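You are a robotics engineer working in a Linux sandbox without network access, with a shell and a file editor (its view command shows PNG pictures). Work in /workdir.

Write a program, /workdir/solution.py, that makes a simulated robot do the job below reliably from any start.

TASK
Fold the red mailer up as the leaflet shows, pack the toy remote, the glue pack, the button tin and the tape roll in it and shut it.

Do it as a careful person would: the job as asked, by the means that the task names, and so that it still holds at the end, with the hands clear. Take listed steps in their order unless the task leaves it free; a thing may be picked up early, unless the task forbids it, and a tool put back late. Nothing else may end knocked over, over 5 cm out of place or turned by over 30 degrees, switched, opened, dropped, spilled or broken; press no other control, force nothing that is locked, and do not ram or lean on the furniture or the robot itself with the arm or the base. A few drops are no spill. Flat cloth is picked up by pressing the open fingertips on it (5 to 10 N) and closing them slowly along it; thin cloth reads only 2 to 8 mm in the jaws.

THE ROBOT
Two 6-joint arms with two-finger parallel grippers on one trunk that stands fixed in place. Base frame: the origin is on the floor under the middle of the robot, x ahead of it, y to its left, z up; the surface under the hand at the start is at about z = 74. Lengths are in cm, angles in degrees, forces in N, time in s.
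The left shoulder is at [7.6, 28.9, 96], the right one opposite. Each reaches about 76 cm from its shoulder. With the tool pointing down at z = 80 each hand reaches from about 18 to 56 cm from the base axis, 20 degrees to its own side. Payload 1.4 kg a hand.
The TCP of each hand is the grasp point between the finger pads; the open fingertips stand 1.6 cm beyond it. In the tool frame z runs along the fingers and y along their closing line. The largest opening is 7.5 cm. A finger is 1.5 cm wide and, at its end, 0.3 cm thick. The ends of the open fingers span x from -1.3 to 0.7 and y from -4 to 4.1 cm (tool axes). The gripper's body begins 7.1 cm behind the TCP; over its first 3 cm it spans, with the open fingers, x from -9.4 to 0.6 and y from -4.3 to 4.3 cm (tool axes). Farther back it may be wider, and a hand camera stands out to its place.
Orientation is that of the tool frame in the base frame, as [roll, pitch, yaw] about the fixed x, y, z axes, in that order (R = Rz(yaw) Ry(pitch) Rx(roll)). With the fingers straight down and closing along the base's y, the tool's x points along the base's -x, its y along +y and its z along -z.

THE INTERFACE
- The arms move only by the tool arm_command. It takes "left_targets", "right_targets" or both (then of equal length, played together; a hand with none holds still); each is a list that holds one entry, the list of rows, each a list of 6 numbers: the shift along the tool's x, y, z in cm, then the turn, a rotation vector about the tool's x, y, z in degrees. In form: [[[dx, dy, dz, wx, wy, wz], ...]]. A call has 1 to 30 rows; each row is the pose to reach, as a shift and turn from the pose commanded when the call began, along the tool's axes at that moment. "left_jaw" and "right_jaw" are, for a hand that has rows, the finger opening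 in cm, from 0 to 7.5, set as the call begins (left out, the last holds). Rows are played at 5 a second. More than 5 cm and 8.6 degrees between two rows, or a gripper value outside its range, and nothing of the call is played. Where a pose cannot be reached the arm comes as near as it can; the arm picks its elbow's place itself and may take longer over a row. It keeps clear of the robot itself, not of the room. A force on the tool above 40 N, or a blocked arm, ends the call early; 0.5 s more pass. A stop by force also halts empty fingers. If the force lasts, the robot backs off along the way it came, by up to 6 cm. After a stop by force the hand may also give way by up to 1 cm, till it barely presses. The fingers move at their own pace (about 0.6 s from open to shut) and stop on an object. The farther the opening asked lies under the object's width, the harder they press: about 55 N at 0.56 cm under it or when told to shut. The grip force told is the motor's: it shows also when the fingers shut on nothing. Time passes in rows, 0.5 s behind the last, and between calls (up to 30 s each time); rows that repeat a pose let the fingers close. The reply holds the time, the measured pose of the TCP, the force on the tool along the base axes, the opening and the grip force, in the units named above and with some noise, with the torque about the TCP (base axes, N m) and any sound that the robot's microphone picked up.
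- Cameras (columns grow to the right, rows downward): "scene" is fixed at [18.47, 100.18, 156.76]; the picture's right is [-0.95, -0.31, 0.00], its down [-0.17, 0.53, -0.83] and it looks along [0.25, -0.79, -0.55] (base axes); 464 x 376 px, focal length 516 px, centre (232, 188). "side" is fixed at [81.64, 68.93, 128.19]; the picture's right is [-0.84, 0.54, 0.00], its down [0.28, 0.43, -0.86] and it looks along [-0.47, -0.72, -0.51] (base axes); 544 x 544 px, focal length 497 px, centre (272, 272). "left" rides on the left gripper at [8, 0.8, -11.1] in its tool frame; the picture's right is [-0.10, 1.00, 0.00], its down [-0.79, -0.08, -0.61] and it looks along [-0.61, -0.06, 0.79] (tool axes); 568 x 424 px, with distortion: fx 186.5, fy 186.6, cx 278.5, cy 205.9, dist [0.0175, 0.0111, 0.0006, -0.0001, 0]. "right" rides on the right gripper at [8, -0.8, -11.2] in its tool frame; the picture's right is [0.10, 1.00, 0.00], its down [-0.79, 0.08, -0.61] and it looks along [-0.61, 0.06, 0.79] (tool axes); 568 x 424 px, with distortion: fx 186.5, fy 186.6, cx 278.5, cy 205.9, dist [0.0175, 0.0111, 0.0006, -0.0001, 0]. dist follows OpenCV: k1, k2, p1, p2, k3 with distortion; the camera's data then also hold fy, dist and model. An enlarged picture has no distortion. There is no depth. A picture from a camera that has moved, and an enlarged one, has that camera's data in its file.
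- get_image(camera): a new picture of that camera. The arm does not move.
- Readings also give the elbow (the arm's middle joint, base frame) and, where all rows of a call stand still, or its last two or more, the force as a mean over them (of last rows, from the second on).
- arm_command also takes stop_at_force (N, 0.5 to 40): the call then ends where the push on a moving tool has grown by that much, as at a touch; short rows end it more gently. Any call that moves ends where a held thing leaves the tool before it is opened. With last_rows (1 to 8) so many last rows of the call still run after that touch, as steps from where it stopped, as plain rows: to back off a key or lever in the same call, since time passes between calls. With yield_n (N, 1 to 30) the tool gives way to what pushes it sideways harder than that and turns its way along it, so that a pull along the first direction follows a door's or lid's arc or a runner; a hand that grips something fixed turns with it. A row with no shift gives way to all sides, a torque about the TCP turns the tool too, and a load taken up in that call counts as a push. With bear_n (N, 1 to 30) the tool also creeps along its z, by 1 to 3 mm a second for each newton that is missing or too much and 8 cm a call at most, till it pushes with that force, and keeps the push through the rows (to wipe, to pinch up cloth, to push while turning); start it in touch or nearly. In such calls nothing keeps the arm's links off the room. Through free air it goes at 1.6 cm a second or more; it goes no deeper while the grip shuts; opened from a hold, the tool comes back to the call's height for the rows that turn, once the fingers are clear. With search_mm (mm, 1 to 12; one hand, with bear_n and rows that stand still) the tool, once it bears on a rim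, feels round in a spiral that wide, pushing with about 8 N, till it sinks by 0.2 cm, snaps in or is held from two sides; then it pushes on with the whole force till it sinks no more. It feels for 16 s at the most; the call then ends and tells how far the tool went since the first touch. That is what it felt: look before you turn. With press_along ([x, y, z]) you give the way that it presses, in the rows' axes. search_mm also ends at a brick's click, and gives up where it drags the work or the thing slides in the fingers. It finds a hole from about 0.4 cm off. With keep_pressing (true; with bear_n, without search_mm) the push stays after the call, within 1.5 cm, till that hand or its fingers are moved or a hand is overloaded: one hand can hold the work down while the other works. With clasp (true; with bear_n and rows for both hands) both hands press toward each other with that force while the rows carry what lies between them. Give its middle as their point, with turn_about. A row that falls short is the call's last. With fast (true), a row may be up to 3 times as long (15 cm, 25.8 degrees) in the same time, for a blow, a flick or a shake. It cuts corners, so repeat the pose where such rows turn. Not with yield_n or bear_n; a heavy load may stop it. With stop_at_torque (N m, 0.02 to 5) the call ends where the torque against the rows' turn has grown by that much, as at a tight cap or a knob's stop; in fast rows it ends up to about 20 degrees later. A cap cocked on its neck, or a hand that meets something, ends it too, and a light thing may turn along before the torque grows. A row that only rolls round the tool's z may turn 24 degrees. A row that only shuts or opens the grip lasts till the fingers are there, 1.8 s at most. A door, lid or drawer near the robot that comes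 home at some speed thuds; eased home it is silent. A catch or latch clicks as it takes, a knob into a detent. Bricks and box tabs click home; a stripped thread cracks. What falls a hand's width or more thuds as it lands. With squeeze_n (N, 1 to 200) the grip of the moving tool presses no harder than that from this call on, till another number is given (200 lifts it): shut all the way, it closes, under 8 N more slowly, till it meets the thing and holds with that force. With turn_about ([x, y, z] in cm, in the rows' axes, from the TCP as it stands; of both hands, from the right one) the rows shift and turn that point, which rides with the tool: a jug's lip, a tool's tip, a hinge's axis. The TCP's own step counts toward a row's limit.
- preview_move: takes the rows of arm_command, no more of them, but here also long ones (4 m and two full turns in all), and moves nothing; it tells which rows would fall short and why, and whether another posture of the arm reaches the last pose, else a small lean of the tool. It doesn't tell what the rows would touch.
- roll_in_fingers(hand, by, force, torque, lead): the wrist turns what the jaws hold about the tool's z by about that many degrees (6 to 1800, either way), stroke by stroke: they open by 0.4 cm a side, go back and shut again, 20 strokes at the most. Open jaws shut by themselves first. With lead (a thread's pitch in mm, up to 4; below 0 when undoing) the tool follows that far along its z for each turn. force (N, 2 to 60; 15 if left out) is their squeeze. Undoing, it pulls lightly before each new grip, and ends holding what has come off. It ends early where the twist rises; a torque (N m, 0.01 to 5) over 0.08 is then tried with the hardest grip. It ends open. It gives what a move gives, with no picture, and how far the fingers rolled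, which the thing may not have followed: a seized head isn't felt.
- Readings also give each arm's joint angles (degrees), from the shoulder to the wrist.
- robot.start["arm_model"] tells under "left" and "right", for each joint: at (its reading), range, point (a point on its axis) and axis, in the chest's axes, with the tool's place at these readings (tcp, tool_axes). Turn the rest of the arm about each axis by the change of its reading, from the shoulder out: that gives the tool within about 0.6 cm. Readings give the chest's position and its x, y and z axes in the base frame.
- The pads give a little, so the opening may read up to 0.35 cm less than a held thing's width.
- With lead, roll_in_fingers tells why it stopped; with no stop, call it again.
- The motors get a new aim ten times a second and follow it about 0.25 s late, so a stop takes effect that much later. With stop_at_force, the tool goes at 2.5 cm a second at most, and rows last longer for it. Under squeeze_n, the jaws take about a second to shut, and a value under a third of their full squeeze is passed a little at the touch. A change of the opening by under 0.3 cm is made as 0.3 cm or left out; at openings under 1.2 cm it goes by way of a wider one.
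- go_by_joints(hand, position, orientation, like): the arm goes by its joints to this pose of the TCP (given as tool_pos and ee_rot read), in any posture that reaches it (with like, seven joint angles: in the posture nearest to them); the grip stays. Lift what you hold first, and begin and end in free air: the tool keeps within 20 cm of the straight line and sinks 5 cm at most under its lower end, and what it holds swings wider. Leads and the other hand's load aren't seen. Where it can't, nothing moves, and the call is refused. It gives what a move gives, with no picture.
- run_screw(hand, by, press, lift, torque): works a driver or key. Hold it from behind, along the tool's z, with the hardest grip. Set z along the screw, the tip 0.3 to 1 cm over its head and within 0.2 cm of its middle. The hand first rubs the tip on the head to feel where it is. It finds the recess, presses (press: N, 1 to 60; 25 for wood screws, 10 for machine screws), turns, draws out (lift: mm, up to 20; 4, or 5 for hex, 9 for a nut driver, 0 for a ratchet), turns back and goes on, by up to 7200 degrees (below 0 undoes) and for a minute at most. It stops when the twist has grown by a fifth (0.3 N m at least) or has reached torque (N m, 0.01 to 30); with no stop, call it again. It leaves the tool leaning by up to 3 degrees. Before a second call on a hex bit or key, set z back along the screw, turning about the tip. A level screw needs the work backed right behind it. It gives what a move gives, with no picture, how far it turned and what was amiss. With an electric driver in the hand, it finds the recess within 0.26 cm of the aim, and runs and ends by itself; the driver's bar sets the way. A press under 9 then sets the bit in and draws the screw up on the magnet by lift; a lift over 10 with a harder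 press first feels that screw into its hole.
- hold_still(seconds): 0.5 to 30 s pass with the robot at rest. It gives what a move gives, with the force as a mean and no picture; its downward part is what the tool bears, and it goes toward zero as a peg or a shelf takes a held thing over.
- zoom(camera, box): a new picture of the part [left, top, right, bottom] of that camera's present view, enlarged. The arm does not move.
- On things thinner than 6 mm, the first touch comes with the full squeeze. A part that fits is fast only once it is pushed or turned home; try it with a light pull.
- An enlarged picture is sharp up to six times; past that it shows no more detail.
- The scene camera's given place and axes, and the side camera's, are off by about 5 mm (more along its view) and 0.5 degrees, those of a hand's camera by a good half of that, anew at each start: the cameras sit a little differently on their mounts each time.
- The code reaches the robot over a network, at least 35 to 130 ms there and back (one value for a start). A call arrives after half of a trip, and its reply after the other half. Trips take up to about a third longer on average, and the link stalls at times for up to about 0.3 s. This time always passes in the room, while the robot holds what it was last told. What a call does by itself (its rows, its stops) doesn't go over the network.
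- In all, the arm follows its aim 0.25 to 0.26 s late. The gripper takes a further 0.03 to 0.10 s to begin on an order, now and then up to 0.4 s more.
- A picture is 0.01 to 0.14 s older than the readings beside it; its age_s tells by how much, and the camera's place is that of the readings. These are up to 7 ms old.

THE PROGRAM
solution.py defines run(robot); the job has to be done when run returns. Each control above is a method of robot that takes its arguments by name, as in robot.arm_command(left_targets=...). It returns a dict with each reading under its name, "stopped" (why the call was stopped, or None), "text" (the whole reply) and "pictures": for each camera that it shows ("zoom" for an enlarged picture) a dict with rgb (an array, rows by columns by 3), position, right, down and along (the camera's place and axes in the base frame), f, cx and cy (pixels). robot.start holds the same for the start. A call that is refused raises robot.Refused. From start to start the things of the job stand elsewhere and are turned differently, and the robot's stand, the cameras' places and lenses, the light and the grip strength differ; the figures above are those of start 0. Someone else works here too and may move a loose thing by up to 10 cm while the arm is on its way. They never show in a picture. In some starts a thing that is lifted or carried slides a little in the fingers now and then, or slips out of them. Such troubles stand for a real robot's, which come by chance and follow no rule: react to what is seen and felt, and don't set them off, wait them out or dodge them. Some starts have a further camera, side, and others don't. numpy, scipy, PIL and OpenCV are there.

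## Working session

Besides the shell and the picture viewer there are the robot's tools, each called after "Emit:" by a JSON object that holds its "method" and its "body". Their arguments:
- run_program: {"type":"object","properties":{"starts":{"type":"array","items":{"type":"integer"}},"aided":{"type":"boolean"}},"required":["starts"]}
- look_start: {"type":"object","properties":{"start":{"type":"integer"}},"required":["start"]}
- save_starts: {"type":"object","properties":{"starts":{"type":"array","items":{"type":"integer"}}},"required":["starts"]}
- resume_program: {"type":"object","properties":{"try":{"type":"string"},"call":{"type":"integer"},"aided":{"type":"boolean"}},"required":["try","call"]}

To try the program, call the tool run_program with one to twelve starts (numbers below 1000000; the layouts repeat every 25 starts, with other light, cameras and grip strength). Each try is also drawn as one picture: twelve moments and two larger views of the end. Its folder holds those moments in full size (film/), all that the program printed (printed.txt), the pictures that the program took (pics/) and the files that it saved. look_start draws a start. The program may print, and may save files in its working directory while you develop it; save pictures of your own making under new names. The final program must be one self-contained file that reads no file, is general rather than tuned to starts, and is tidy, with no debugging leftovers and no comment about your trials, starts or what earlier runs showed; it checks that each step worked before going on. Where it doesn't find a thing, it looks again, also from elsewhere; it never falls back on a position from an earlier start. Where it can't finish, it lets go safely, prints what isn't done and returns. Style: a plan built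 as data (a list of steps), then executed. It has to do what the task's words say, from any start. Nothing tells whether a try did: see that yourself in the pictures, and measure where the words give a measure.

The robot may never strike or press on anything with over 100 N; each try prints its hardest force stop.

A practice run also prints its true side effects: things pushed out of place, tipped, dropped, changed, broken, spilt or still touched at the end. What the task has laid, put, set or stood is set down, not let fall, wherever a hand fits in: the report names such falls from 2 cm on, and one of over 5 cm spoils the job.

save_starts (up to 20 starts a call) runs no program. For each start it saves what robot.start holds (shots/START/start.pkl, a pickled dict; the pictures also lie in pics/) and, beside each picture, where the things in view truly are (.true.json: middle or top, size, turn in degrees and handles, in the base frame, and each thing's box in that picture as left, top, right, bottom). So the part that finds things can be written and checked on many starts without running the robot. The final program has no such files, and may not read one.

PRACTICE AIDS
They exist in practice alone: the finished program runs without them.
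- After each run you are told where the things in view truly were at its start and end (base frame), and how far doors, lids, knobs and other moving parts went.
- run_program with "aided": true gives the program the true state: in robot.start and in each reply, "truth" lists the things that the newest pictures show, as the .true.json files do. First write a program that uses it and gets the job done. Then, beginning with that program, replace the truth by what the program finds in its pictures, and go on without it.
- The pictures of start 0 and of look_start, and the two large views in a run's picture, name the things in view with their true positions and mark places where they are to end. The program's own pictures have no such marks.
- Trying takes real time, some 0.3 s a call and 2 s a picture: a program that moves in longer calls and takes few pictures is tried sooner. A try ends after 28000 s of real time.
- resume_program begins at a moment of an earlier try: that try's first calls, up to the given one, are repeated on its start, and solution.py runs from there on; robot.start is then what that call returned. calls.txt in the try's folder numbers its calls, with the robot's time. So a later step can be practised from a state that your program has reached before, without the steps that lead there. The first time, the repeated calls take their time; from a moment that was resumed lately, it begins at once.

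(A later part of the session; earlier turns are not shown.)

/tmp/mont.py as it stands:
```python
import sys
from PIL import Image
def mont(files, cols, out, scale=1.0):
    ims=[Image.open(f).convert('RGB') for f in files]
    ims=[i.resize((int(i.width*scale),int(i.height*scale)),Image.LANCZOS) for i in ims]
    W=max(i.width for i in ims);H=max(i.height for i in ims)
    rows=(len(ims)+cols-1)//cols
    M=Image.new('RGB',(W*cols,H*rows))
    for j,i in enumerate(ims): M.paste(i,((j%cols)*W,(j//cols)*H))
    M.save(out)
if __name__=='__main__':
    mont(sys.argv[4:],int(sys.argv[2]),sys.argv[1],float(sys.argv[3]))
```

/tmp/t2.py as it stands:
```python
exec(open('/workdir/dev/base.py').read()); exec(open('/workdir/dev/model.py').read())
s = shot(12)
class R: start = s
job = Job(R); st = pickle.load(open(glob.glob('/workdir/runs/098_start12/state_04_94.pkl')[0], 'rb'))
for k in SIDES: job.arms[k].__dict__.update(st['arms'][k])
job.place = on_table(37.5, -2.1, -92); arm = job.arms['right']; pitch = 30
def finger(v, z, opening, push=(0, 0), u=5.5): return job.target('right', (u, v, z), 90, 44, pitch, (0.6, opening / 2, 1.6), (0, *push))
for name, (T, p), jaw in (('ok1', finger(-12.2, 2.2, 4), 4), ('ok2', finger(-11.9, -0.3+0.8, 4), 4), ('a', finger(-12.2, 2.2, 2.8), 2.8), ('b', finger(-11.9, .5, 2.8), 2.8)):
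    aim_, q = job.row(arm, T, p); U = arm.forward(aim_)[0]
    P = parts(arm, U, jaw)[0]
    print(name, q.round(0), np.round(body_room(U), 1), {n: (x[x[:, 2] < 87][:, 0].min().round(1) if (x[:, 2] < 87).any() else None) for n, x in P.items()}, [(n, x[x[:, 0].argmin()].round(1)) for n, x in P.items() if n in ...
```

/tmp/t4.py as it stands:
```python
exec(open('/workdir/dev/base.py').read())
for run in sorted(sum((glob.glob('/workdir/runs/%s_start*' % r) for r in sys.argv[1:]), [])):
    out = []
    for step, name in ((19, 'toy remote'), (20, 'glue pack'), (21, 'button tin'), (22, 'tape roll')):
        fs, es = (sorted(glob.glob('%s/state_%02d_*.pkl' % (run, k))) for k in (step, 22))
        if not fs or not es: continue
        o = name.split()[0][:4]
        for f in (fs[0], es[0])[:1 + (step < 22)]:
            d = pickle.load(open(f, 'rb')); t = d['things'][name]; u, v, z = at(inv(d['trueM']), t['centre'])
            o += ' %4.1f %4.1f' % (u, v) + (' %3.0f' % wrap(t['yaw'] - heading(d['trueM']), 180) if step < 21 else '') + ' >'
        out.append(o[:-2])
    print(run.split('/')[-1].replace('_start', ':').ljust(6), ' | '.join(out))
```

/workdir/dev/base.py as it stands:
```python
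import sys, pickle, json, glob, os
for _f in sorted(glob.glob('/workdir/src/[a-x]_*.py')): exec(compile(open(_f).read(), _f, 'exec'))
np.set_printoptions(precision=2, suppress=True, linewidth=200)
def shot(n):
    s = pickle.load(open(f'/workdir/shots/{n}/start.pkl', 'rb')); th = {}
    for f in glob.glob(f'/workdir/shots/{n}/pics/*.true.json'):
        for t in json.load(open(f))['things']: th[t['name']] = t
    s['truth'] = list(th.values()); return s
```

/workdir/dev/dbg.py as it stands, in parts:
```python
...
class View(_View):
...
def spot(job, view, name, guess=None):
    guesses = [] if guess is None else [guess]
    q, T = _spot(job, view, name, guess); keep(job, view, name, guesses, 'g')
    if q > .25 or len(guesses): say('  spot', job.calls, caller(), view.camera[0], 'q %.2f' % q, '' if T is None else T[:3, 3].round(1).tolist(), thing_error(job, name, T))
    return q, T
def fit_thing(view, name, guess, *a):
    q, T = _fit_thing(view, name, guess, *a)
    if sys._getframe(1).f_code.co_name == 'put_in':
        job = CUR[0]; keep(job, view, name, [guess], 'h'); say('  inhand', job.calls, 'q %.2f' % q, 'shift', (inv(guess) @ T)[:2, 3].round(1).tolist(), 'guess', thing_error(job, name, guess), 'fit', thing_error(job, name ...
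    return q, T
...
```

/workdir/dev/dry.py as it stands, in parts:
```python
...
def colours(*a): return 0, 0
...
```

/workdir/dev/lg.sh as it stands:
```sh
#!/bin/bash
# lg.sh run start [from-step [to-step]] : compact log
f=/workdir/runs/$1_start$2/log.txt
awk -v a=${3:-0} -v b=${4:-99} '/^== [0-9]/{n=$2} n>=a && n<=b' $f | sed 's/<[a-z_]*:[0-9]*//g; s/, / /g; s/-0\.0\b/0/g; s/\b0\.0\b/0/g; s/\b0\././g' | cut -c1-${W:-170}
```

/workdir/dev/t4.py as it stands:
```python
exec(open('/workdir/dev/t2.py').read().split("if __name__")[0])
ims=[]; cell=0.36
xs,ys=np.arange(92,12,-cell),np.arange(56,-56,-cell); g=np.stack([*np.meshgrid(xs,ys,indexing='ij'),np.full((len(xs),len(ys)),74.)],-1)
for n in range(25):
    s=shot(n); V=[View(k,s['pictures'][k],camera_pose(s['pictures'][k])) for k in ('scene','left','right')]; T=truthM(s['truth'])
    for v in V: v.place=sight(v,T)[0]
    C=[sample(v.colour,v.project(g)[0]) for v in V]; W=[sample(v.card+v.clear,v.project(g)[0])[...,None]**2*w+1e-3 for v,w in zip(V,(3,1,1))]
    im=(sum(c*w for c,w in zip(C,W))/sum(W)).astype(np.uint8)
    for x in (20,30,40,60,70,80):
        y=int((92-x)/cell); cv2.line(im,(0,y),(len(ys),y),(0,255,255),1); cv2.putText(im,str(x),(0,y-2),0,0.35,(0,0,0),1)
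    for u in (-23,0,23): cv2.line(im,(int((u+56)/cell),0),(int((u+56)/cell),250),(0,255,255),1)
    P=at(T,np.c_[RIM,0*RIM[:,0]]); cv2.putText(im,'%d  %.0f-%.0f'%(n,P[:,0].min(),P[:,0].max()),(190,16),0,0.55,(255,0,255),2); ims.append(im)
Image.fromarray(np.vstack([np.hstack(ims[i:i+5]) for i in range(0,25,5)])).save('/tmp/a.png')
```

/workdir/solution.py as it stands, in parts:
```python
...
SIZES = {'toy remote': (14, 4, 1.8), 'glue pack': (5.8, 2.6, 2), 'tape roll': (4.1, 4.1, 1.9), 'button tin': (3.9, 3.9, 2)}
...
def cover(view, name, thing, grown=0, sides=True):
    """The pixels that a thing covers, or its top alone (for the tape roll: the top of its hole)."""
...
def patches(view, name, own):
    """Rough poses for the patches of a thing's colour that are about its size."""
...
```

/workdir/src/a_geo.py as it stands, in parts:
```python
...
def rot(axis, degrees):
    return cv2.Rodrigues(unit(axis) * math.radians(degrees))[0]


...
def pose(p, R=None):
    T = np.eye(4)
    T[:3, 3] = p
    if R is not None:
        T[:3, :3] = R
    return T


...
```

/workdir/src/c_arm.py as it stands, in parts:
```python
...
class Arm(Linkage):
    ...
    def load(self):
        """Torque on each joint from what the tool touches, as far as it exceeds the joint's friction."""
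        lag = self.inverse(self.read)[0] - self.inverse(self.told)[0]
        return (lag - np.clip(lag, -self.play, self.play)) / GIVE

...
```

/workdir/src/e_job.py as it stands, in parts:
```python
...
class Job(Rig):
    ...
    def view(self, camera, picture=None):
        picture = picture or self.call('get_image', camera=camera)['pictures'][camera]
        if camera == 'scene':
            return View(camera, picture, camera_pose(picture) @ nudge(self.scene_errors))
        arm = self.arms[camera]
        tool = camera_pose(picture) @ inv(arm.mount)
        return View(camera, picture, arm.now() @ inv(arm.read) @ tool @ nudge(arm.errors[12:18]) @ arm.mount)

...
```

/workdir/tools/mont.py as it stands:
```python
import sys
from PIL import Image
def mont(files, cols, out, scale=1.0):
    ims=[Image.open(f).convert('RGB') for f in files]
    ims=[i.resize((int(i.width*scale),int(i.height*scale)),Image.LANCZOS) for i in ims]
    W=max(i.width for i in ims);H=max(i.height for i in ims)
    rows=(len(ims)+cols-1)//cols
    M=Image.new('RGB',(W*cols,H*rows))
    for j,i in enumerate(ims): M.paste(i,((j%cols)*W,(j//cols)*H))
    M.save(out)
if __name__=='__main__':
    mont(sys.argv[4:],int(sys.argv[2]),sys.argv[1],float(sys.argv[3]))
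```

```bash
cd /workdir; for s in 26 31 53 34; do echo "-- $s"; grep -E 'layout|slid|FAILED|!!' runs/104_start$s/log.txt | grep -v click | cut -c1-170; done; echo; grep -E 'slid|FAILED' runs/104_start{27,30,38}/log.txt | cut -c1-170; python3 /tmp/t4.py 104
```

```text
-- 26
layout 1 {'toy remote': (1.6, 0), 'glue pack': (0, -1.2), 'button tin': (1.5, 0), 'tape roll': (0, -1.1)}
  slide toy remote [1.5 2.6] (0, 2.65) true [-1.8  2.7  1.2]
  [432 slide_in_tray:8<slide_in_tray:2<pack:14] LT=87 LI=94 RT=87 RI=93 d(-0.1 -0.2 -0) |l e[0.1, -0.1, -0.1] w0.00
  [434 slide_in_tray:9<slide_in_tray:2<pack:14] LT=87 LI=94 RT=87 RI=93 d(0.1 -0.1 -0) |l e[0.1, 0.2, 0.1] w0.00
  [436 slide_in_tray:11<slide_in_tray:2<pack:14] LT=87 LI=94 RT=87 RI=93 d(0.1 -0.1 -0) |l e[0.1, 0.1, -0.1] w0.00
  slid [-1.1  2.7  1.2]
  slide glue pack [ 0.  -3.2] (0, -1.9) true [ 0.2 -2.8  1.3]
  [475 slide_in_tray:8<slide_in_tray:2<pack:14] LT=87 LI=94 RT=87 RI=93 d(0.0 -0.5 0) |r e[0.0, -0.1, 0.0] w0.00
  [477 slide_in_tray:9<slide_in_tray:2<pack:14] LT=87 LI=94 RT=87 RI=93 d(0.1 0.3 -1) |r e[-0.1, 0.1, -0.1] w0.00
  [479 slide_in_tray:11<slide_in_tray:2<pack:14] LT=87 LI=94 RT=87 RI=93 d(0.1 0.3 -1) |r e[-0.1, 0.2, -0.2] w0.00
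  slid [ 0.1 -2.7  1.3]
  slide button tin [ 6.9 -1.5] (5.4, -1.6) true [ 7.  -1.5  1.3]
  [518 slide_in_tray:8<slide_in_tray:2<pack:14] LT=87 LI=94 RT=87 RI=93 d(0.1 -0.1 -0) |r e[-0.1, -0.2, -0.1] w0.00
  [520 slide_in_tray:9<slide_in_tray:2<pack:14] LT=87 LI=94 RT=87 RI=93 d(0.1 -0.1 -0) |r e[-0.1, 0.0, -0.1] w0.00
  [522 slide_in_tray:11<slide_in_tray:2<pack:14] LT=87 LI=94 RT=87 RI=93 d(0.1 -0.1 -0) |r e[-0.0, 0.1, -0.2] w0.00
  slid [ 5.9 -1.5  1.3]
  slide tape roll [ 5.3 -3. ] (5.5, -1.65) true [-5.7 -2.8  1.2]
  [564 slide_in_tray:8<slide_in_tray:2<pack:14] LT=87 LI=94 RT=87 RI=93 d(0.1 -0.2 1) |l e[0.1, -0.2, -0.2] w0.00
  [566 slide_in_tray:9<slide_in_tray:2<pack:14] LT=87 LI=94 RT=87 RI=93 d(0.1 -0.2 1) |l e[-0.2, 0.4, -0.1] w0.00
  [568 slide_in_tray:11<slide_in_tray:2<pack:14] LT=87 LI=94 RT=87 RI=93 d(0.1 -0.2 1) |l e[0.1, -0.0, -0.1] w0.00
  slid [-5.5 -3.   1.2]
  slide tape roll [ 5.  -3.2] (5.5, -1.65) true [-5.5 -3.   1.2]
  [573 slide_in_tray:8<slide_in_tray:2<pack:14] LT=87 LI=94 RT=87 RI=93 d(0.1 -0.2 1) |l e[-0.0, -0.1, -0.2] w0.00
  [575 slide_in_tray:9<slide_in_tray:2<pack:14] LT=87 LI=94 RT=87 RI=93 d(0.1 -0.2 1) |l e[-0.3, 0.4, 0.0] w0.00
  [577 slide_in_tray:11<slide_in_tray:2<pack:14] LT=87 LI=94 RT=87 RI=93 d(0.1 -0.2 1) |l e[0.2, 0.0, -0.0] w0.00
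  slid [-5.3 -2.7  1.2]
-- 31
layout 6 {'toy remote': (1.6, 0), 'glue pack': (0, -1.2), 'button tin': (1.5, 0), 'tape roll': (0, -1.1)}
  slide toy remote [1.6 2.4] (0, 2.65) true [-1.7  2.5  1.2]
  [410 slide_in_tray:8<slide_in_tray:2<pack:14] RT=87 RI=93 d(-0.1 -0.0 -0) |l e[-0.0, 0.0, -0.0] w0.00
  [412 slide_in_tray:9<slide_in_tray:2<pack:14] RT=87 RI=93 d(0.1 -0.0 -0) |l e[-0.3, 0.3, -0.1] w0.00
  [414 slide_in_tray:11<slide_in_tray:2<pack:14] RT=87 RI=93 d(0.1 -0.0 -0) |l e[0.2, -0.2, -0.1] w0.00
  slid [-0.7  2.9  1.2]
  slide button tin [ 7.  -1.7] (5.4, -1.6) true [ 6.9 -1.7  1.3]
  [487 slide_in_tray:8<slide_in_tray:2<pack:14] RT=87 RI=93 d(0.3 -0.1 1) |r e[-0.0, -0.1, -0.1] w0.00
  [489 slide_in_tray:9<slide_in_tray:2<pack:14] RT=87 RI=93 d(0.3 -0.1 1) |r e[0.1, 0.2, 0.2] w0.00
  [491 slide_in_tray:11<slide_in_tray:2<pack:14] RT=87 RI=93 d(0.3 -0.1 1) |r e[-0.1, 0.2, 0.2] w0.00
  slid [ 5.8 -1.5  1.3]
  slide tape roll [ 5.3 -2.8] (5.5, -1.65) true [-5.5 -2.7  1.2]
  [530 slide_in_tray:8<slide_in_tray:2<pack:14] RT=87 RI=93 d(0.1 -0.1 -0) |l e[0.0, -0.1, -0.0] w0.00
  [532 slide_in_tray:9<slide_in_tray:2<pack:14] RT=87 RI=93 d(0.1 -0.1 -0) |l e[0.0, 0.3, -0.0] w0.00
  [534 slide_in_tray:11<slide_in_tray:2<pack:14] RT=87 RI=93 d(0.1 -0.1 -0) |l e[0.1, 0.2, 0.1] w0.00
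  slid [-5.4 -2.9  1.2]
  slide tape roll [ 5.3 -2.9] (5.5, -1.65) true [-5.4 -2.9  1.2]
  [539 slide_in_tray:8<slide_in_tray:2<pack:14] RT=87 RI=93 d(0.1 -0.1 -0) |l e[0.0, -0.2, -0.1] w0.00
  [541 slide_in_tray:9<slide_in_tray:2<pack:14] RT=87 RI=93 d(0.1 -0.1 -0) |l e[-0.1, 0.2, 0.0] w0.00
  [543 slide_in_tray:11<slide_in_tray:2<pack:14] RT=87 RI=93 d(0.1 -0.1 -0) |l e[-0.1, 0.1, -0.0] w0.00
  slid [-5.  -2.9  1.2]
-- 53
layout 3 {'toy remote': (0, -1.4), 'glue pack': (1.4, 0), 'button tin': (0, -1.1), 'tape roll': (1.5, 0)}
  slide toy remote [0.2 1.2] (0, 2.65) true [-0.3  1.8  1.2]
  [419 slide_in_tray:8<slide_in_tray:2<pack:14] LT=87 LI=93 d(-0.1 -0.6 2) |l e[0.1, -0.1, -0.0] w0.00
  [421 slide_in_tray:9<slide_in_tray:2<pack:14] LT=87 LI=93 d(-0.0 0.3 2) |l e[0.2, -0.0, 0.1] w0.00
  [423 slide_in_tray:11<slide_in_tray:2<pack:14] LT=87 LI=93 d(-0.0 0.3 2) |l e[-0.0, 0.1, 0.0] w0.00
  slid [-0.3  2.   1.2]
  slide glue pack [ 1.3 -1.7] (0, -1.9) true [ 1.4 -1.8  1.3]
  [462 slide_in_tray:8<slide_in_tray:2<pack:14] LT=87 LI=93 d(0.1 -0.0 0) |r e[-0.1, 0.0, 0.1] w0.00
  [464 slide_in_tray:9<slide_in_tray:2<pack:14] LT=87 LI=93 d(-1.3 -0.3 -1) |r e[-0.1, -0.1, 0.0] w0.00
  [466 slide_in_tray:11<slide_in_tray:2<pack:14] LT=87 LI=93 d(-1.3 -0.3 -1) |r e[0.0, 0.0, 0.0] w0.00
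  slid [ 1.3 -1.8  1.3]
FAILED 517 Failed('the tape roll is not where it was seen') 
  slide tape roll [ 7.  -1.6] (5.5, -1.65) true [-7.  -1.6  1.2]
  [566 slide_in_tray:8<slide_in_tray:2<pack:14] LT=87 LI=93 d(-0.3 -0.1 -0) |l e[0.0, -0.2, -0.1] w0.00
  [568 slide_in_tray:9<slide_in_tray:2<pack:14] LT=87 LI=93 d(-0.3 -0.1 -0) |l e[0.1, 0.2, -0.1] w0.00
  [570 slide_in_tray:11<slide_in_tray:2<pack:14] LT=87 LI=93 d(-0.3 -0.1 -0) |l e[0.1, 0.0, -0.0] w0.00
  slid [-5.8 -1.4  1.2]
-- 34
layout 9 {'toy remote': (0, -1.4), 'glue pack': (1.4, 0), 'button tin': (0, -1.1), 'tape roll': (1.5, 0)}
  slide toy remote [0.2 0.8] (0, 2.65) true [-0.3  1.3  1.2]
  [415 slide_in_tray:8<slide_in_tray:2<pack:14] RT=86 RI=95 d(-0.1 -0.5 -0) |l e[0.2, 0.0, -0.0] w0.00
  [417 slide_in_tray:9<slide_in_tray:2<pack:14] RT=86 RI=95 d(0.3 1.3 -0) |l e[0.2, 0.1, -0.0] w0.00
  [419 slide_in_tray:11<slide_in_tray:2<pack:14] RT=86 RI=95 d(0.3 1.3 -0) |l e[0.0, 0.1, -0.0] w0.00
  slid [-0.4  1.4  1.2]
  slide glue pack [ 1.2 -2.2] (0, -1.9) true [ 1.4 -2.   1.3]
  [458 slide_in_tray:8<slide_in_tray:2<pack:14] RT=86 RI=95 d(0.2 -0.1 -0) |r e[-0.0, -0.1, 0.0] w0.00
  [460 slide_in_tray:9<slide_in_tray:2<pack:14] RT=86 RI=95 d(-0.7 0.4 -0) |r e[0.1, 0.2, 0.0] w0.00
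  [462 slide_in_tray:11<slide_in_tray:2<pack:14] RT=86 RI=95 d(-0.7 0.4 -0) |r e[0.0, -0.1, -0.1] w0.00
  slid [ 1.4 -2.   1.3]
  slide button tin [ 5.7 -2.7] (5.4, -1.6) true [ 6.3 -2.5  2.4]
  [501 slide_in_tray:8<slide_in_tray:2<pack:14] RT=86 RI=95 d(-0.3 -0.1 0) |r e[0.1, -0.1, 0.1] w0.00
  [503 slide_in_tray:9<slide_in_tray:2<pack:14] RT=86 RI=95 d(-0.3 0.0 0) |r e[0.1, 0.2, 0.1] w0.00
  [505 slide_in_tray:11<slide_in_tray:2<pack:14] RT=86 RI=95 d(-0.3 0.0 0) |r e[-0.0, 0.0, 0.1] w0.00
  slid [ 5.5 -0.9  2.1]
  slide tape roll [ 7.1 -1.7] (5.5, -1.65) true [-7.1 -1.8  1.2]
  [553 slide_in_tray:8<slide_in_tray:2<pack:14] RT=86 RI=95 d(-0.1 -0.0 -1) |l e[-0.2, -0.3, -0.4] w0.00
  [555 slide_in_tray:9<slide_in_tray:2<pack:14] RT=86 RI=95 d(-0.1 -0.0 -1) |l e[-0.1, 0.3, 0.1] w0.00
  [557 slide_in_tray:11<slide_in_tray:2<pack:14] RT=86 RI=95 d(-0.1 -0.0 -1) |l e[0.0, 0.1, 0.1] w0.00
  slid [-6.1 -1.7  1.2]

runs/104_start38/log.txt:FAILED 134 Failed('the left hand missed the front ear') 
104:25 
104:26 toy -1.1  2.7   0 > -1.2  2.8   0 | glue  0.1 -2.7   0 >  0.6 -2.6   0 | butt  5.9 -1.5 >  5.9 -1.5 | tape -5.3 -2.7
104:27 toy -0.2  2.0   0 > -0.1  2.7   1 | glue  0.2 -2.0   1 >  0.4 -1.7   0 | butt  6.0 -1.4 >  6.0 -1.4 | tape -5.9 -1.6
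104:30 toy -0.2  2.6   0 > -0.3  2.5   0 | glue  0.1 -1.7   0 >  0.0 -1.6   0 | butt  5.6 -1.6 >  5.6 -1.6 | tape -6.1 -1.7
104:31 toy -0.7  2.9   0 > -0.7  2.9   0 | glue  0.3 -2.3   0 >  0.7 -2.2   1 | butt  5.8 -1.5 >  5.9 -1.5 | tape -5.0 -2.9
104:34 toy -0.4  1.4   0 > -0.9  2.8   4 | glue  1.4 -2.0   1 >  0.7 -1.8   4 | butt  5.5 -0.9 >  5.6 -0.9 | tape -6.1 -1.7
104:38 toy -0.1  2.5   0 > -0.1  2.8   1 | glue  0.2 -2.0   1 >  0.4 -1.9   0 | butt  6.1 -1.3 >  6.0 -1.4 | tape -5.9 -1.5
104:53 toy -0.3  2.0  -1 > -0.2  2.3  -3 | glue  1.3 -1.8   0 >  1.1 -1.7   0 | butt  6.0 -2.1 >  6.1 -2.1 | tape -5.8 -1.4
```

```bash
cd /workdir; cat /tmp/t8.py; echo ----; cat dev/t12.py; cat > /tmp/m1.py <<'E'
import pickle, sys, numpy as np, cv2
from PIL import Image
ims = []
for f in sys.argv[2:]:
    d = pickle.load(open(f, 'rb')); im = d['views'][0][1]['rgb'].copy()
    cv2.putText(im, f.split('/')[-1], (5, 20), 0, 0.6, (255, 255, 0), 2); ims.append(im)
c = int(sys.argv[1])
while len(ims) % c: ims.append(ims[0] * 0)
Image.fromarray(np.vstack([np.hstack(ims[i:i + c]) for i in range(0, len(ims), c)])).save('/tmp/o.png')
E
R=runs/104_start25; python3 /tmp/m1.py 3 $R/g404l.pkl $R/g435l.pkl $R/g438l.pkl $R/g444l.pkl $R/g447l.pkl $R/g453r.pkl; ls $R/s41*; python3 tools/mont.py /tmp/o2.png 3 0.6 $R/s40[68]* $R/s41[2-8]*
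```

```text
exec(open('/workdir/dev/base.py').read())
from PIL import Image
ims = []
for f in sys.argv[1:]:
    d = pickle.load(open('/workdir/runs/' + f, 'rb')); v = View(*d['views'][0]); name = d['name']; t = d['things'][name]
    true = d['gauge'] @ pose(np.array(t['centre']) - Z * SIZES[name][2] / 2, rot(Z, t['yaw']))
    im = v.colour.clip(0, 255).astype(np.uint8).copy(); c = v.project(true[:3, 3])[0].astype(int)
    cv2.circle(im, (int(c[0]), int(c[1])), 22, (0, 255, 255), 1); cv2.putText(im, f.split('/')[1], (5, 20), 0, .6, (255, 0, 255), 2); ims.append(im)
while len(ims) % 3: ims.append(ims[0] * 0)
Image.fromarray(np.vstack([np.hstack(ims[i:i + 3]) for i in range(0, len(ims), 3)])).save('/tmp/o.png')
----
"""t12.py run...: bias and spread of the goods' fits"""
exec(open('/workdir/dev/base.py').read())
from multiprocessing import Pool
class J: pass
def one(folder):
    out = []; st = sorted(glob.glob(folder + '/state_*.pkl'))
    if not st: return out
    job = J(); job.refuted = []; job.room = pickle.load(open(st[-1], 'rb'))['room']
    if job.room is None: return out
    for f in sorted(glob.glob(folder + '/g*.pkl')):
        d = pickle.load(open(f, 'rb')); job.place = d['place']; name = d['name']
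        if not d['views'] or name not in d['things']: continue
        view = View(*d['views'][0]); t = d['things'][name]; q, T = spot(job, view, name, *d['guesses'])
        true = d['gauge'] @ pose(np.array(t['centre']) - Z * SIZES[name][2] / 2, rot(Z, t['yaw']))
        away = unit((true[:3, 3] - view.place[:3, 3]) * (1, 1, 0)); e = (T - true)[:3, 3]
        if in_tray(job, true): e = job.place[:3, :3].T @ e * (1 if view.camera == 'right' else -1, 1, 1)
        else: e = np.array([e @ away, e @ np.cross(Z, away), e[2]])
        out.append((f.split('runs/')[1], name, 'tray' if in_tray(job, true) else 'close' if len(d['guesses']) else 'far', q, credit(job, q, T), e, wrap(heading(T) - heading(true), 180)))
    return out
R = sum(Pool(2).map(one, sorted(sum((glob.glob('/workdir/runs/%s_start*' % r) for r in sys.argv[1:]), []))), [])
for name in SIZES:
    for kind in ('far', 'close', 'tray'):
        r = [x for x in R if x[1] == name and x[2] == kind]; good = [x for x in r if np.linalg.norm(x[5][:2]) < 3.5 and x[3] > .3]; bad = [round(x[4], 2) for x in r if np.linalg.norm(x[5][:2]) >= 3.5 and x[4] > .4]
        E = np.array([x[5][:2] for x in good]); print(name.ljust(10), kind.ljust(5), len(good), 'q', np.percentile([x[3] for x in good], [0, 10, 50]), 'bias', E.mean(0), 'sd', E.std(0), 'max', abs(E).max(0), 'yaw %.0f' % max(abs(x[6]) for x in good) if SIZES[name][0] > 5 else '', 'false', np.array(sorted(bad)[-4:]))
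for x in R:
    if x[2] != 'far' and .75 < np.linalg.norm(x[5][:2]) < 3.5: print(x[0], x[1], x[2], 'q %.2f' % x[3], x[5][:2], '%.0f' % x[6])
for x in R:
    if x[2] != 'far' and x[3] < .7 and x[1] == 'glue pack': print('LOW', x[0], x[1], x[2], 'q %.2f' % x[3], x[5][:2], '%.0f' % x[6])
runs/104_start25/s410_pick_up_15.jpg
runs/104_start25/s412_pick_up_16.jpg
runs/104_start25/s415_carry_1.jpg
runs/104_start25/s416_failed.jpg
runs/104_start25/s418_let_go_8.jpg
```

View /tmp/o.png

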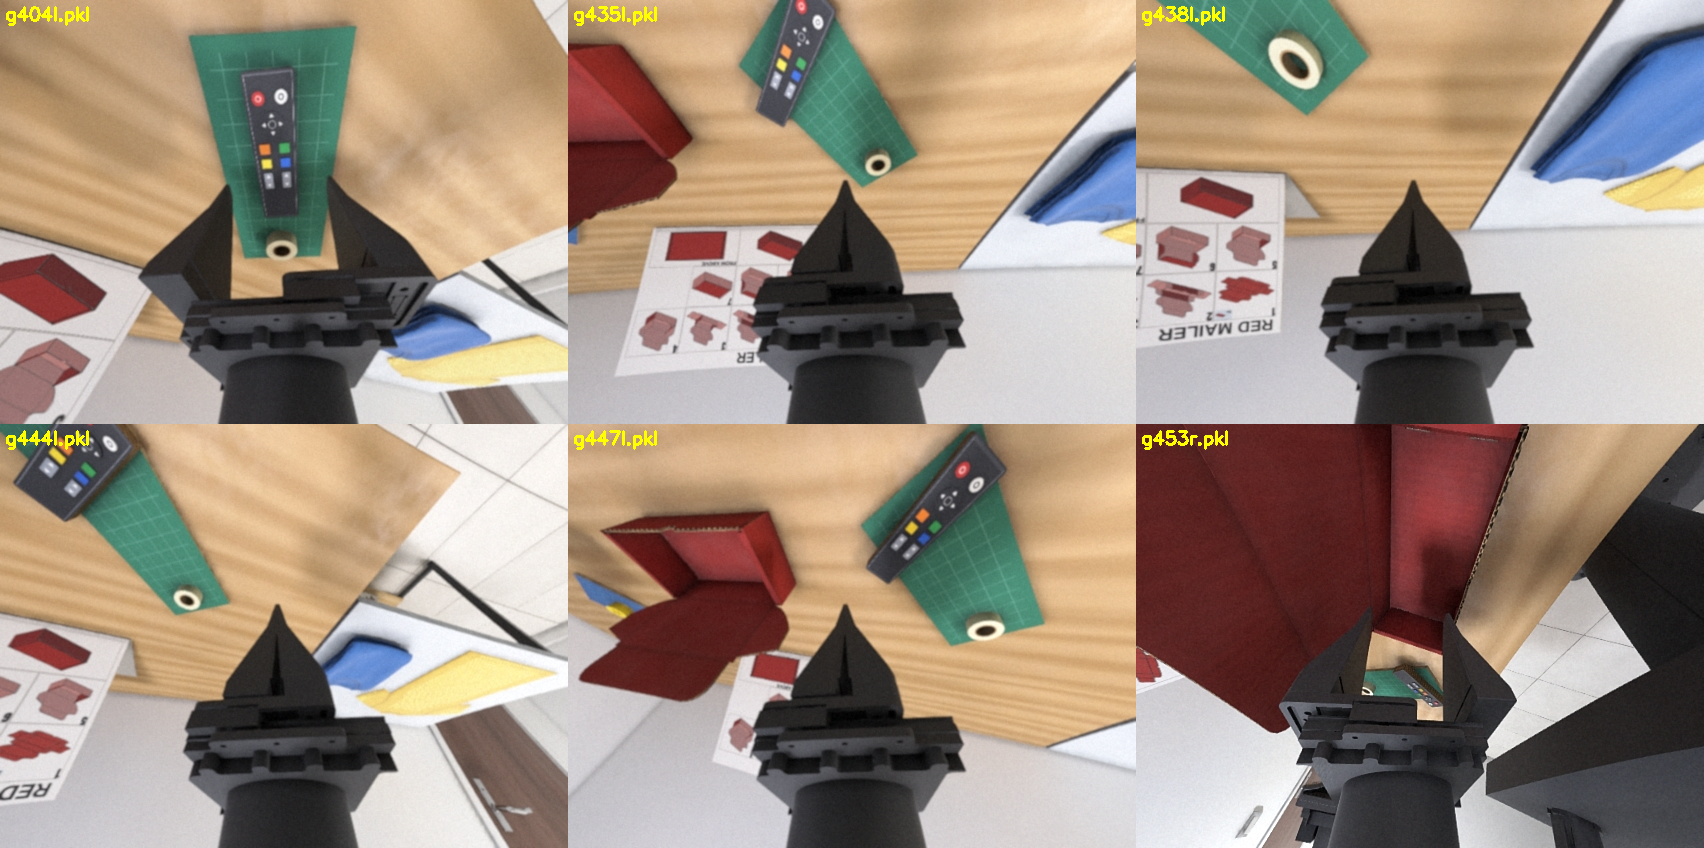

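View /tmp/o2.png

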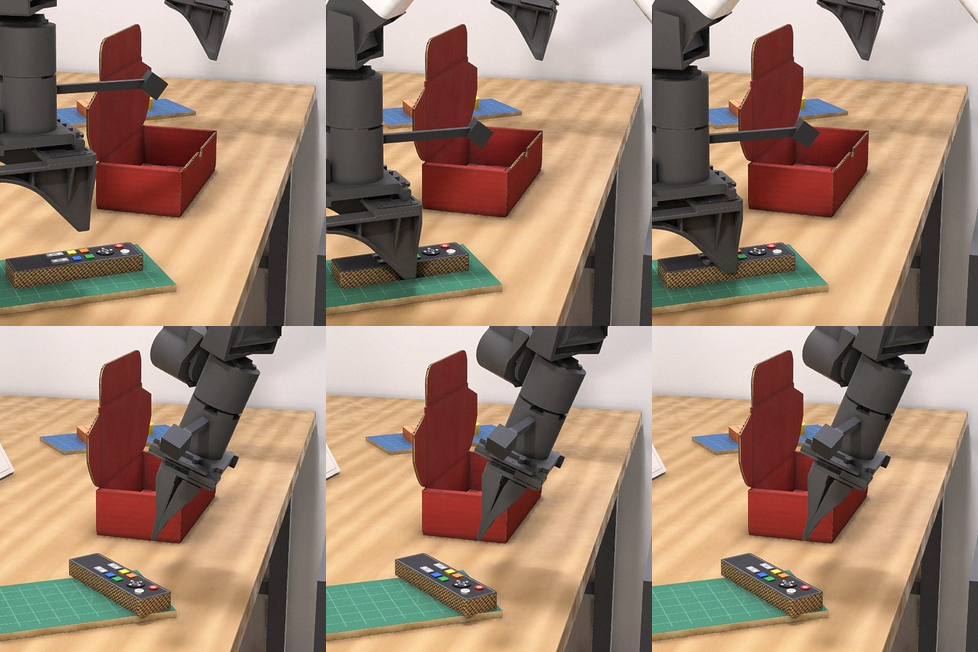

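```bash
cd /workdir; grep -H 'left the tool' runs/{09[3-9],10[0-4]}_start*/log.txt | sed 's/runs\///; s/\/log.txt: *!! call//; s/stopped in//; s/: the held.*//; s/<[a-z_]*:[0-9]*$//' | awk '{c=$3; sub(/:.*/,"",c); n[c]++; if (c ~ /carry|put_in/) print} END {for (k in n) print k, n[k]}' | cut -c1-120; cat > /tmp/t13.py <<'E'
exec(open('/workdir/dev/base.py').read())
class J: pass
job = J(); job.refuted = []; R = '/workdir/runs/104_start25/'; job.room = pickle.load(open(sorted(glob.glob(R + 'state_*'))[-1], 'rb'))['room']
from PIL import Image
ims = []
for f in ('g435l', 'g447l', 'g482l'):
    d = pickle.load(open(R + f + '.pkl', 'rb')); job.place = d['place']; name = d['name']; view = View(*d['views'][0])
    own, border, mat = colours(job, view, name); print(f, [p[:3, 3] for p in patches(view, name, own)], spot(job, view, name)[0])
    t = d['things'][name]; true = d['gauge'] @ pose(np.array(t['centre']) - Z * SIZES[name][2] / 2, rot(Z, t['yaw'])); print(true[:3, 3], fit_thing(view, name, true, own, border, mat)[0])
    im = view.colour.copy(); im[..., 2] += 100 * cover(view, name, true); ims.append(np.vstack([im, np.repeat(own[..., None] * 255, 3, 2)]))
Image.fromarray(np.hstack(ims).clip(0, 255).astype(np.uint8)).save('/tmp/o.png')
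E
python3 /tmp/t13.py
```

```text
100_start4 375 carry:1<put_in:20<pack:8  row 14 (left hand)
104_start25 413 carry:1<put_in:19<pack:7  row 18 (left hand)
carry 2
stroke_side 1
shut_lid 2
let_go 4
hold_wall 1
g435l [] 0
[37.23 24.19 74.8 ] False
g447l [] 0
[37.23 24.19 74.8 ] 0.788528
g482l [] 0
[37.23 24.19 74.8 ] 0.79432684
```

View /tmp/o.png

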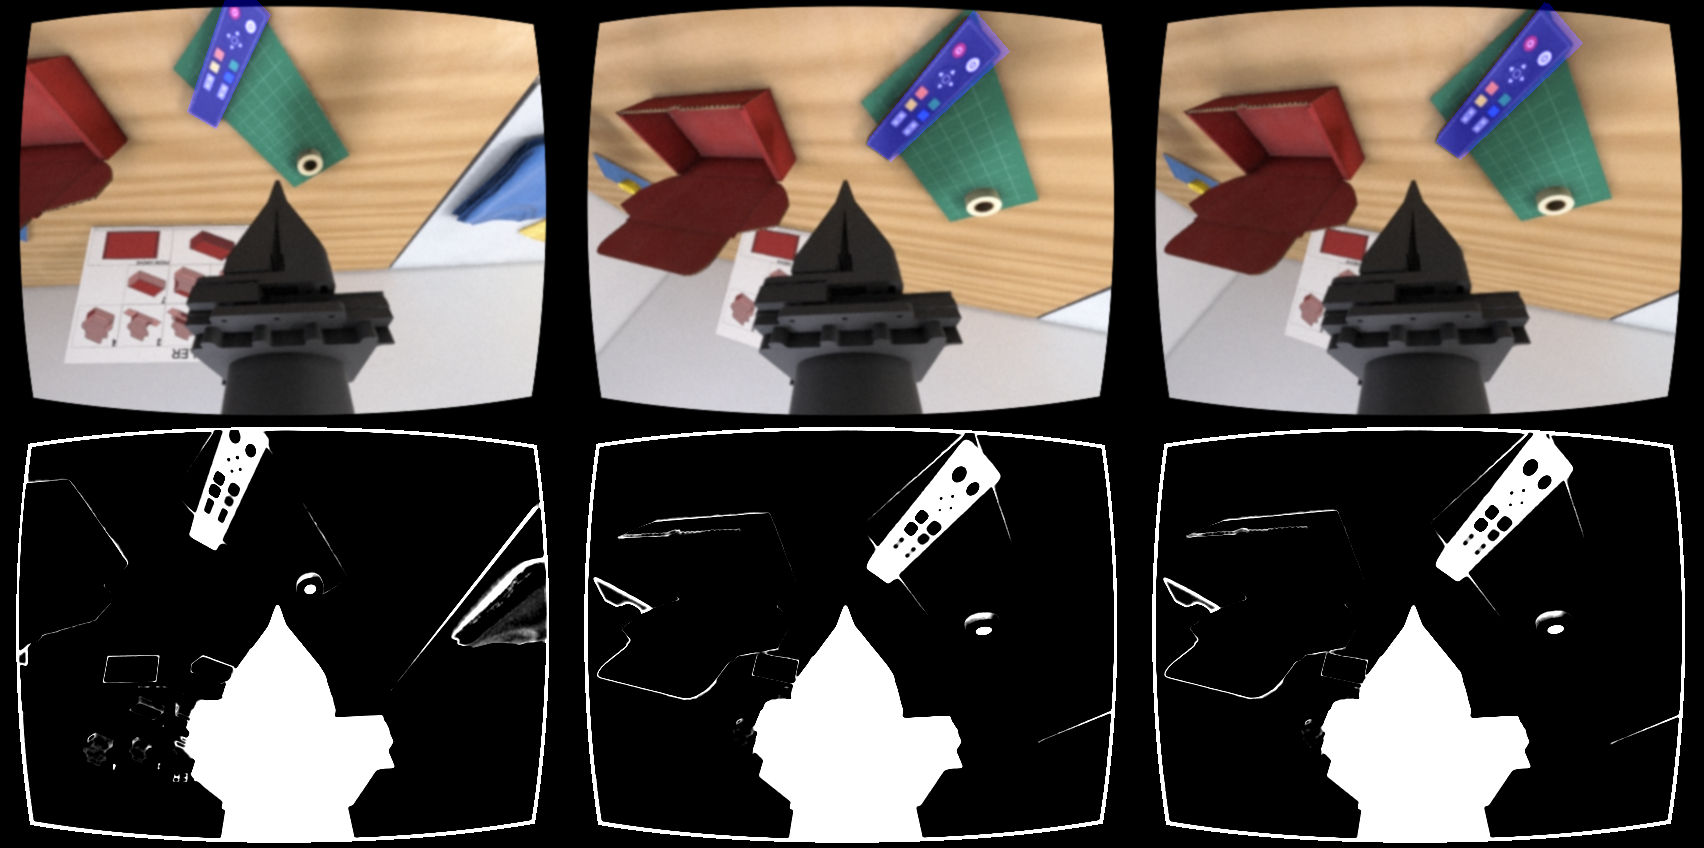

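```bash
cd /workdir; grep -B9 -A6 'left the tool' runs/100_start4/log.txt | sed 's/<[a-z_]*:[0-9]*//g' | cut -c1-170 | head -40; echo; grep -H -E 'slipped out of the fingers' runs/*/log.txt | grep -v 'ear\|wing\|wall\|side\|lid\|flap' | cut -c1-150; echo; grep -c 'carry:1' runs/{09[3-9],10[0-4]}_start*/log.txt | awk -F: '$2>0{n++} END{print n, "runs with carries"}'; sed -n '/^41[2-4]/p' runs/104_start25/calls.txt | cut -c1-300
```

```text
  spot 362 <genexpr>:0 l q 0.80 [57.9, 35.6, 74.8] err [0.2, 0.1, 0.0] 0
  [363 pack:6]  |r e[-0.0, 0.2, 0.0] w0.00
  [365 pick_up:8] LT=86 LI=94 RT=86 RI=94 d(0.0 -0.2 -0) |l e[0.2, -0.3, -0.7] w7.47
  spot 366 pick_up:9 l q 0.86 [58.0, 35.5, 74.8] err [0.4, 0.0, 0.0] 0
  [368 pick_up:12] LT=86 LI=94 RT=86 RI=94 d(0.0 -0.2 -0) |l e[0.1, 0.0, -0.1] w6.97
  [370 pick_up:13] LT=86 LI=94 RT=86 RI=94 d(0.0 -0.2 -0) |l e[-0.1, -0.0, -0.2] w6.97
  [372 pick_up:14] LT=86 LI=94 RT=86 RI=94 d(0.0 -0.2 -0) |l e[-0.0, 0.1, 0.0] w6.97
  [374 pick_up:15] LT=86 LI=94 RT=86 RI=94 d(0.0 -0.2 -0) |l e[0.0, -0.2, 0.0] w3.95
   moved toy remote [58.5, 34.3, 75.7] -> [50.2, 31.3, 75.7] -178.0 0
  !! call 375 carry:1 stopped in row 14 (left hand): the held thing left the tool; the commanded pose is now the measured one
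  [377 carry:1] LT=86 LI=94 RT=86 RI=94 d(0.0 -0.2 -0) |l e[0.1, 0.2, 0.2] w0.00
FAILED 377 Failed('the toy remote slipped out of the fingers') 
== recover call 378
  [380 let_go:8] LT=86 LI=94 RT=86 RI=94 d(0.0 -0.2 -0) |l e[0.0, -0.0, 0.0] w0.00
  [382 let_go:9] LT=86 LI=94 RT=86 RI=94 d(0.0 -0.2 -0) |l e[0.2, 0.3, 0.2] w2.51
  [383 let_go:14]  |l e[0.1, 0.2, 0.3] w2.51

runs/093_start4/log.txt:FAILED 437 Failed('the toy remote slipped out of the fingers') 
runs/100_start4/log.txt:FAILED 377 Failed('the toy remote slipped out of the fingers') 
runs/103_start19/log.txt:FAILED 433 Failed('the toy remote slipped out of the fingers') 
runs/103_start28/log.txt:FAILED 552 Failed('the button tin slipped out of the fingers') 
runs/103_start49/log.txt:FAILED 426 Failed('the toy remote slipped out of the fingers') 
runs/103_start49/log.txt:FAILED 546 Failed('the button tin slipped out of the fingers') 
runs/104_start25/log.txt:FAILED 415 Failed('the toy remote slipped out of the fingers') 

48 runs with carries
412 514.9 s zoom
413 520.2 s arm_command
414 522.2 s arm_command
```

```bash
cd /workdir; ls -d runs/*_start4 runs/*_start29 runs/*_start0 | tr '\n' ' '; echo; for r in 093 101; do echo "-- $r"; W=150 dev/lg.sh $r 4 18 18 | grep -E 'moved|!!|FAILED|pick_up:1[5-9]|carry|put_in' | head -12; done; echo; for s in 19 49; do echo "-- 103 $s";  W=150 dev/lg.sh 103 $s 18 18 | grep -E 'moved|!!|FAILED|pick_up:1[5-9]|carry|put_in' | head -14; done
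```

```text
runs/070_start0 runs/071_start0 runs/082_start0 runs/088_start0 runs/093_start4 runs/100_start0 runs/100_start4 runs/101_start4 runs/103_start29 
-- 093
FAILED 375 Failed('the hand missed the toy remote') 
FAILED 405 Failed('the hand missed the toy remote') 
  !! call 410 let_go:7 stops so far: 1 the hardest at 40 N
  !! call 410 let_go:7 stopped in row 4 (left hand): the force on the tool passed its limit at 40 N (the readings are from after the stop); the comman
  !! call 411 let_go:17 stops so far: 1 the hardest at 40 N
  !! call 412 let_go:17 stops so far: 1 the hardest at 40 N
  !! call 416 wait:1 stops so far: 1 the hardest at 40 N
  !! call 420 lookouts:3 stops so far: 1 the hardest at 40 N
  !! call 423 lookouts:3 stops so far: 1 the hardest at 40 N
  !! call 426 pack:6 stops so far: 1 the hardest at 40 N
  !! call 427 pick_up:8 stops so far: 1 the hardest at 40 N
  !! call 430 pick_up:12 stops so far: 1 the hardest at 40 N
-- 101
  [368 pick_up:15] LT=88 LI=92 RT=86 RI=94 d(.1 -.1 0) |l e[.1 .3 -.1] w6.99
  [370 pick_up:16] LT=88 LI=92 RT=86 RI=94 d(.1 -.1 0) |l e[-.1 0 -.1] w6.99
  [372 pick_up:17] LT=88 LI=92 RT=86 RI=94 d(.1 -.1 0) |l e[-.1 -.1 0] w6.99
  [374 pick_up:18] LT=88 LI=92 RT=86 RI=94 d(.1 -.1 0) |l e[0 .1 0] w3.95
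   moved toy remote [58.6 34.2 75.7] -> [33.3 25.4 79.7] 93.0 22
  [376 carry:1] LT=88 LI=92 RT=86 RI=94 d(.1 -.1 0) |l e[0 -.2 -.1] w3.95
   moved toy remote [33.3 25.4 79.8] -> [40.1 -.6 82.5] 92.0 21
  [377 carry:1]  |l e[.1 0 -.1] w3.95
   moved toy remote [40.1 -.6 82.5] -> [43.5 -.5 75.8] 93.0 21
  [379 carry:1] LT=88 LI=92 RT=86 RI=94 d(.1 -.1 0) |l e[.2 .1 .4] w3.91
  [381 carry:1] LT=87 LI=92 RT=86 RI=94 d(.1 -.1 0) |l e[.2 .1 .3] w3.91
  [383 carry:1] LT=87 LI=92 RT=86 RI=94 d(.1 -.1 0) |l e[.3 .1 .8] w3.93 F[.8 1.7 -5.5]

-- 103 19
  [403 pick_up:18] LT=88 LI=92 RT=90 RI=89 d(-.1 -.2 1) |l e[-.1 -.2 -.2] w7.00
  [405 pick_up:19] LT=88 LI=92 RT=90 RI=89 d(-.1 -.2 1) |l e[.1 .2 .1] w7.00
   moved toy remote [58.0 26.9 75.7] -> [32.6 26.6 80.0] 90.0 22
  [411 carry:1] LT=88 LI=92 RT=90 RI=89 d(-.1 -.2 1) |l e[0 -.3 -.1] w3.95
   moved toy remote [32.6 26.6 80.0] -> [38.3 .7 83.1] 90.0 22
  [412 carry:1]  |l e[0 -.2 -.1] w3.95
   moved toy remote [38.3 .7 83.1] -> [41.5 .6 76.4] 90.0 23
  [414 carry:1] LT=88 LI=92 RT=90 RI=89 d(-.1 -.2 1) |l e[0 0 -.1] w3.95
  [416 carry:1] LT=88 LI=92 RT=90 RI=89 d(-.1 -.2 1) |l e[0 .1 0] w3.95
  [418 carry:1] LT=88 LI=92 RT=90 RI=89 d(-.1 -.2 1) |l e[-.1 -.1 -.2] w3.95 F[.3 .6 -2.9]
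  [420 put_in:29] LT=88 LI=92 RT=90 RI=89 d(-.1 -.2 1) |l e[0 -.1 -.2] w4.65
  [421 put_in:30]  |l e[-.1 -.1 0] w4.65
  [426 pick_up:18]  |l e[.2 -.1 0] w5.25
  [428 pick_up:19] LT=88 LI=92 RT=90 RI=89 d(-.1 -.2 1) |l e[0 -.2 .3] w5.25
-- 103 49
  [395 pick_up:18] RT=87 RI=92 d(0 -.2 -0) |l e[.1 -.1 0] w7.00
  [397 pick_up:19] RT=87 RI=92 d(0 -.2 -0) |l e[-.1 -.5 -.3] w7.00
   moved toy remote [61.9 21.7 75.7] -> [33.2 24.5 79.8] 93.0 28
  [404 carry:1] RT=87 RI=92 d(0 -.2 -0) |l e[.1 -.2 -.1] w4.02
   moved toy remote [32.9 24.4 79.8] -> [38.4 -1.9 83.0] 90.0 29
  [405 carry:1]  |l e[.2 -.2 0] w4.00
   moved toy remote [38.4 -1.9 83.0] -> [41.7 -1.6 76.2] 90.0 29
  [407 carry:1] RT=87 RI=92 d(0 -.2 -0) |l e[.1 0 0] w4.00
  [409 carry:1] RT=87 RI=92 d(0 -.2 -0) |l e[.1 .1 0] w4.00
  [411 carry:1] RT=87 RI=92 d(0 -.2 -0) |l e[.2 .1 .3] w4.00 F[-.1 .7 -3.5]
  [413 put_in:29] RT=87 RI=92 d(0 -.2 -0) |l e[0 0 -.1] w4.70
  [414 put_in:30]  |l e[.2 0 .2] w4.70
  [419 pick_up:18]  |l e[0 -.1 0] w5.31
  [421 pick_up:19] RT=87 RI=92 d(-.3 .6 -2) |l e[-.4 .1 .3] w5.31
```

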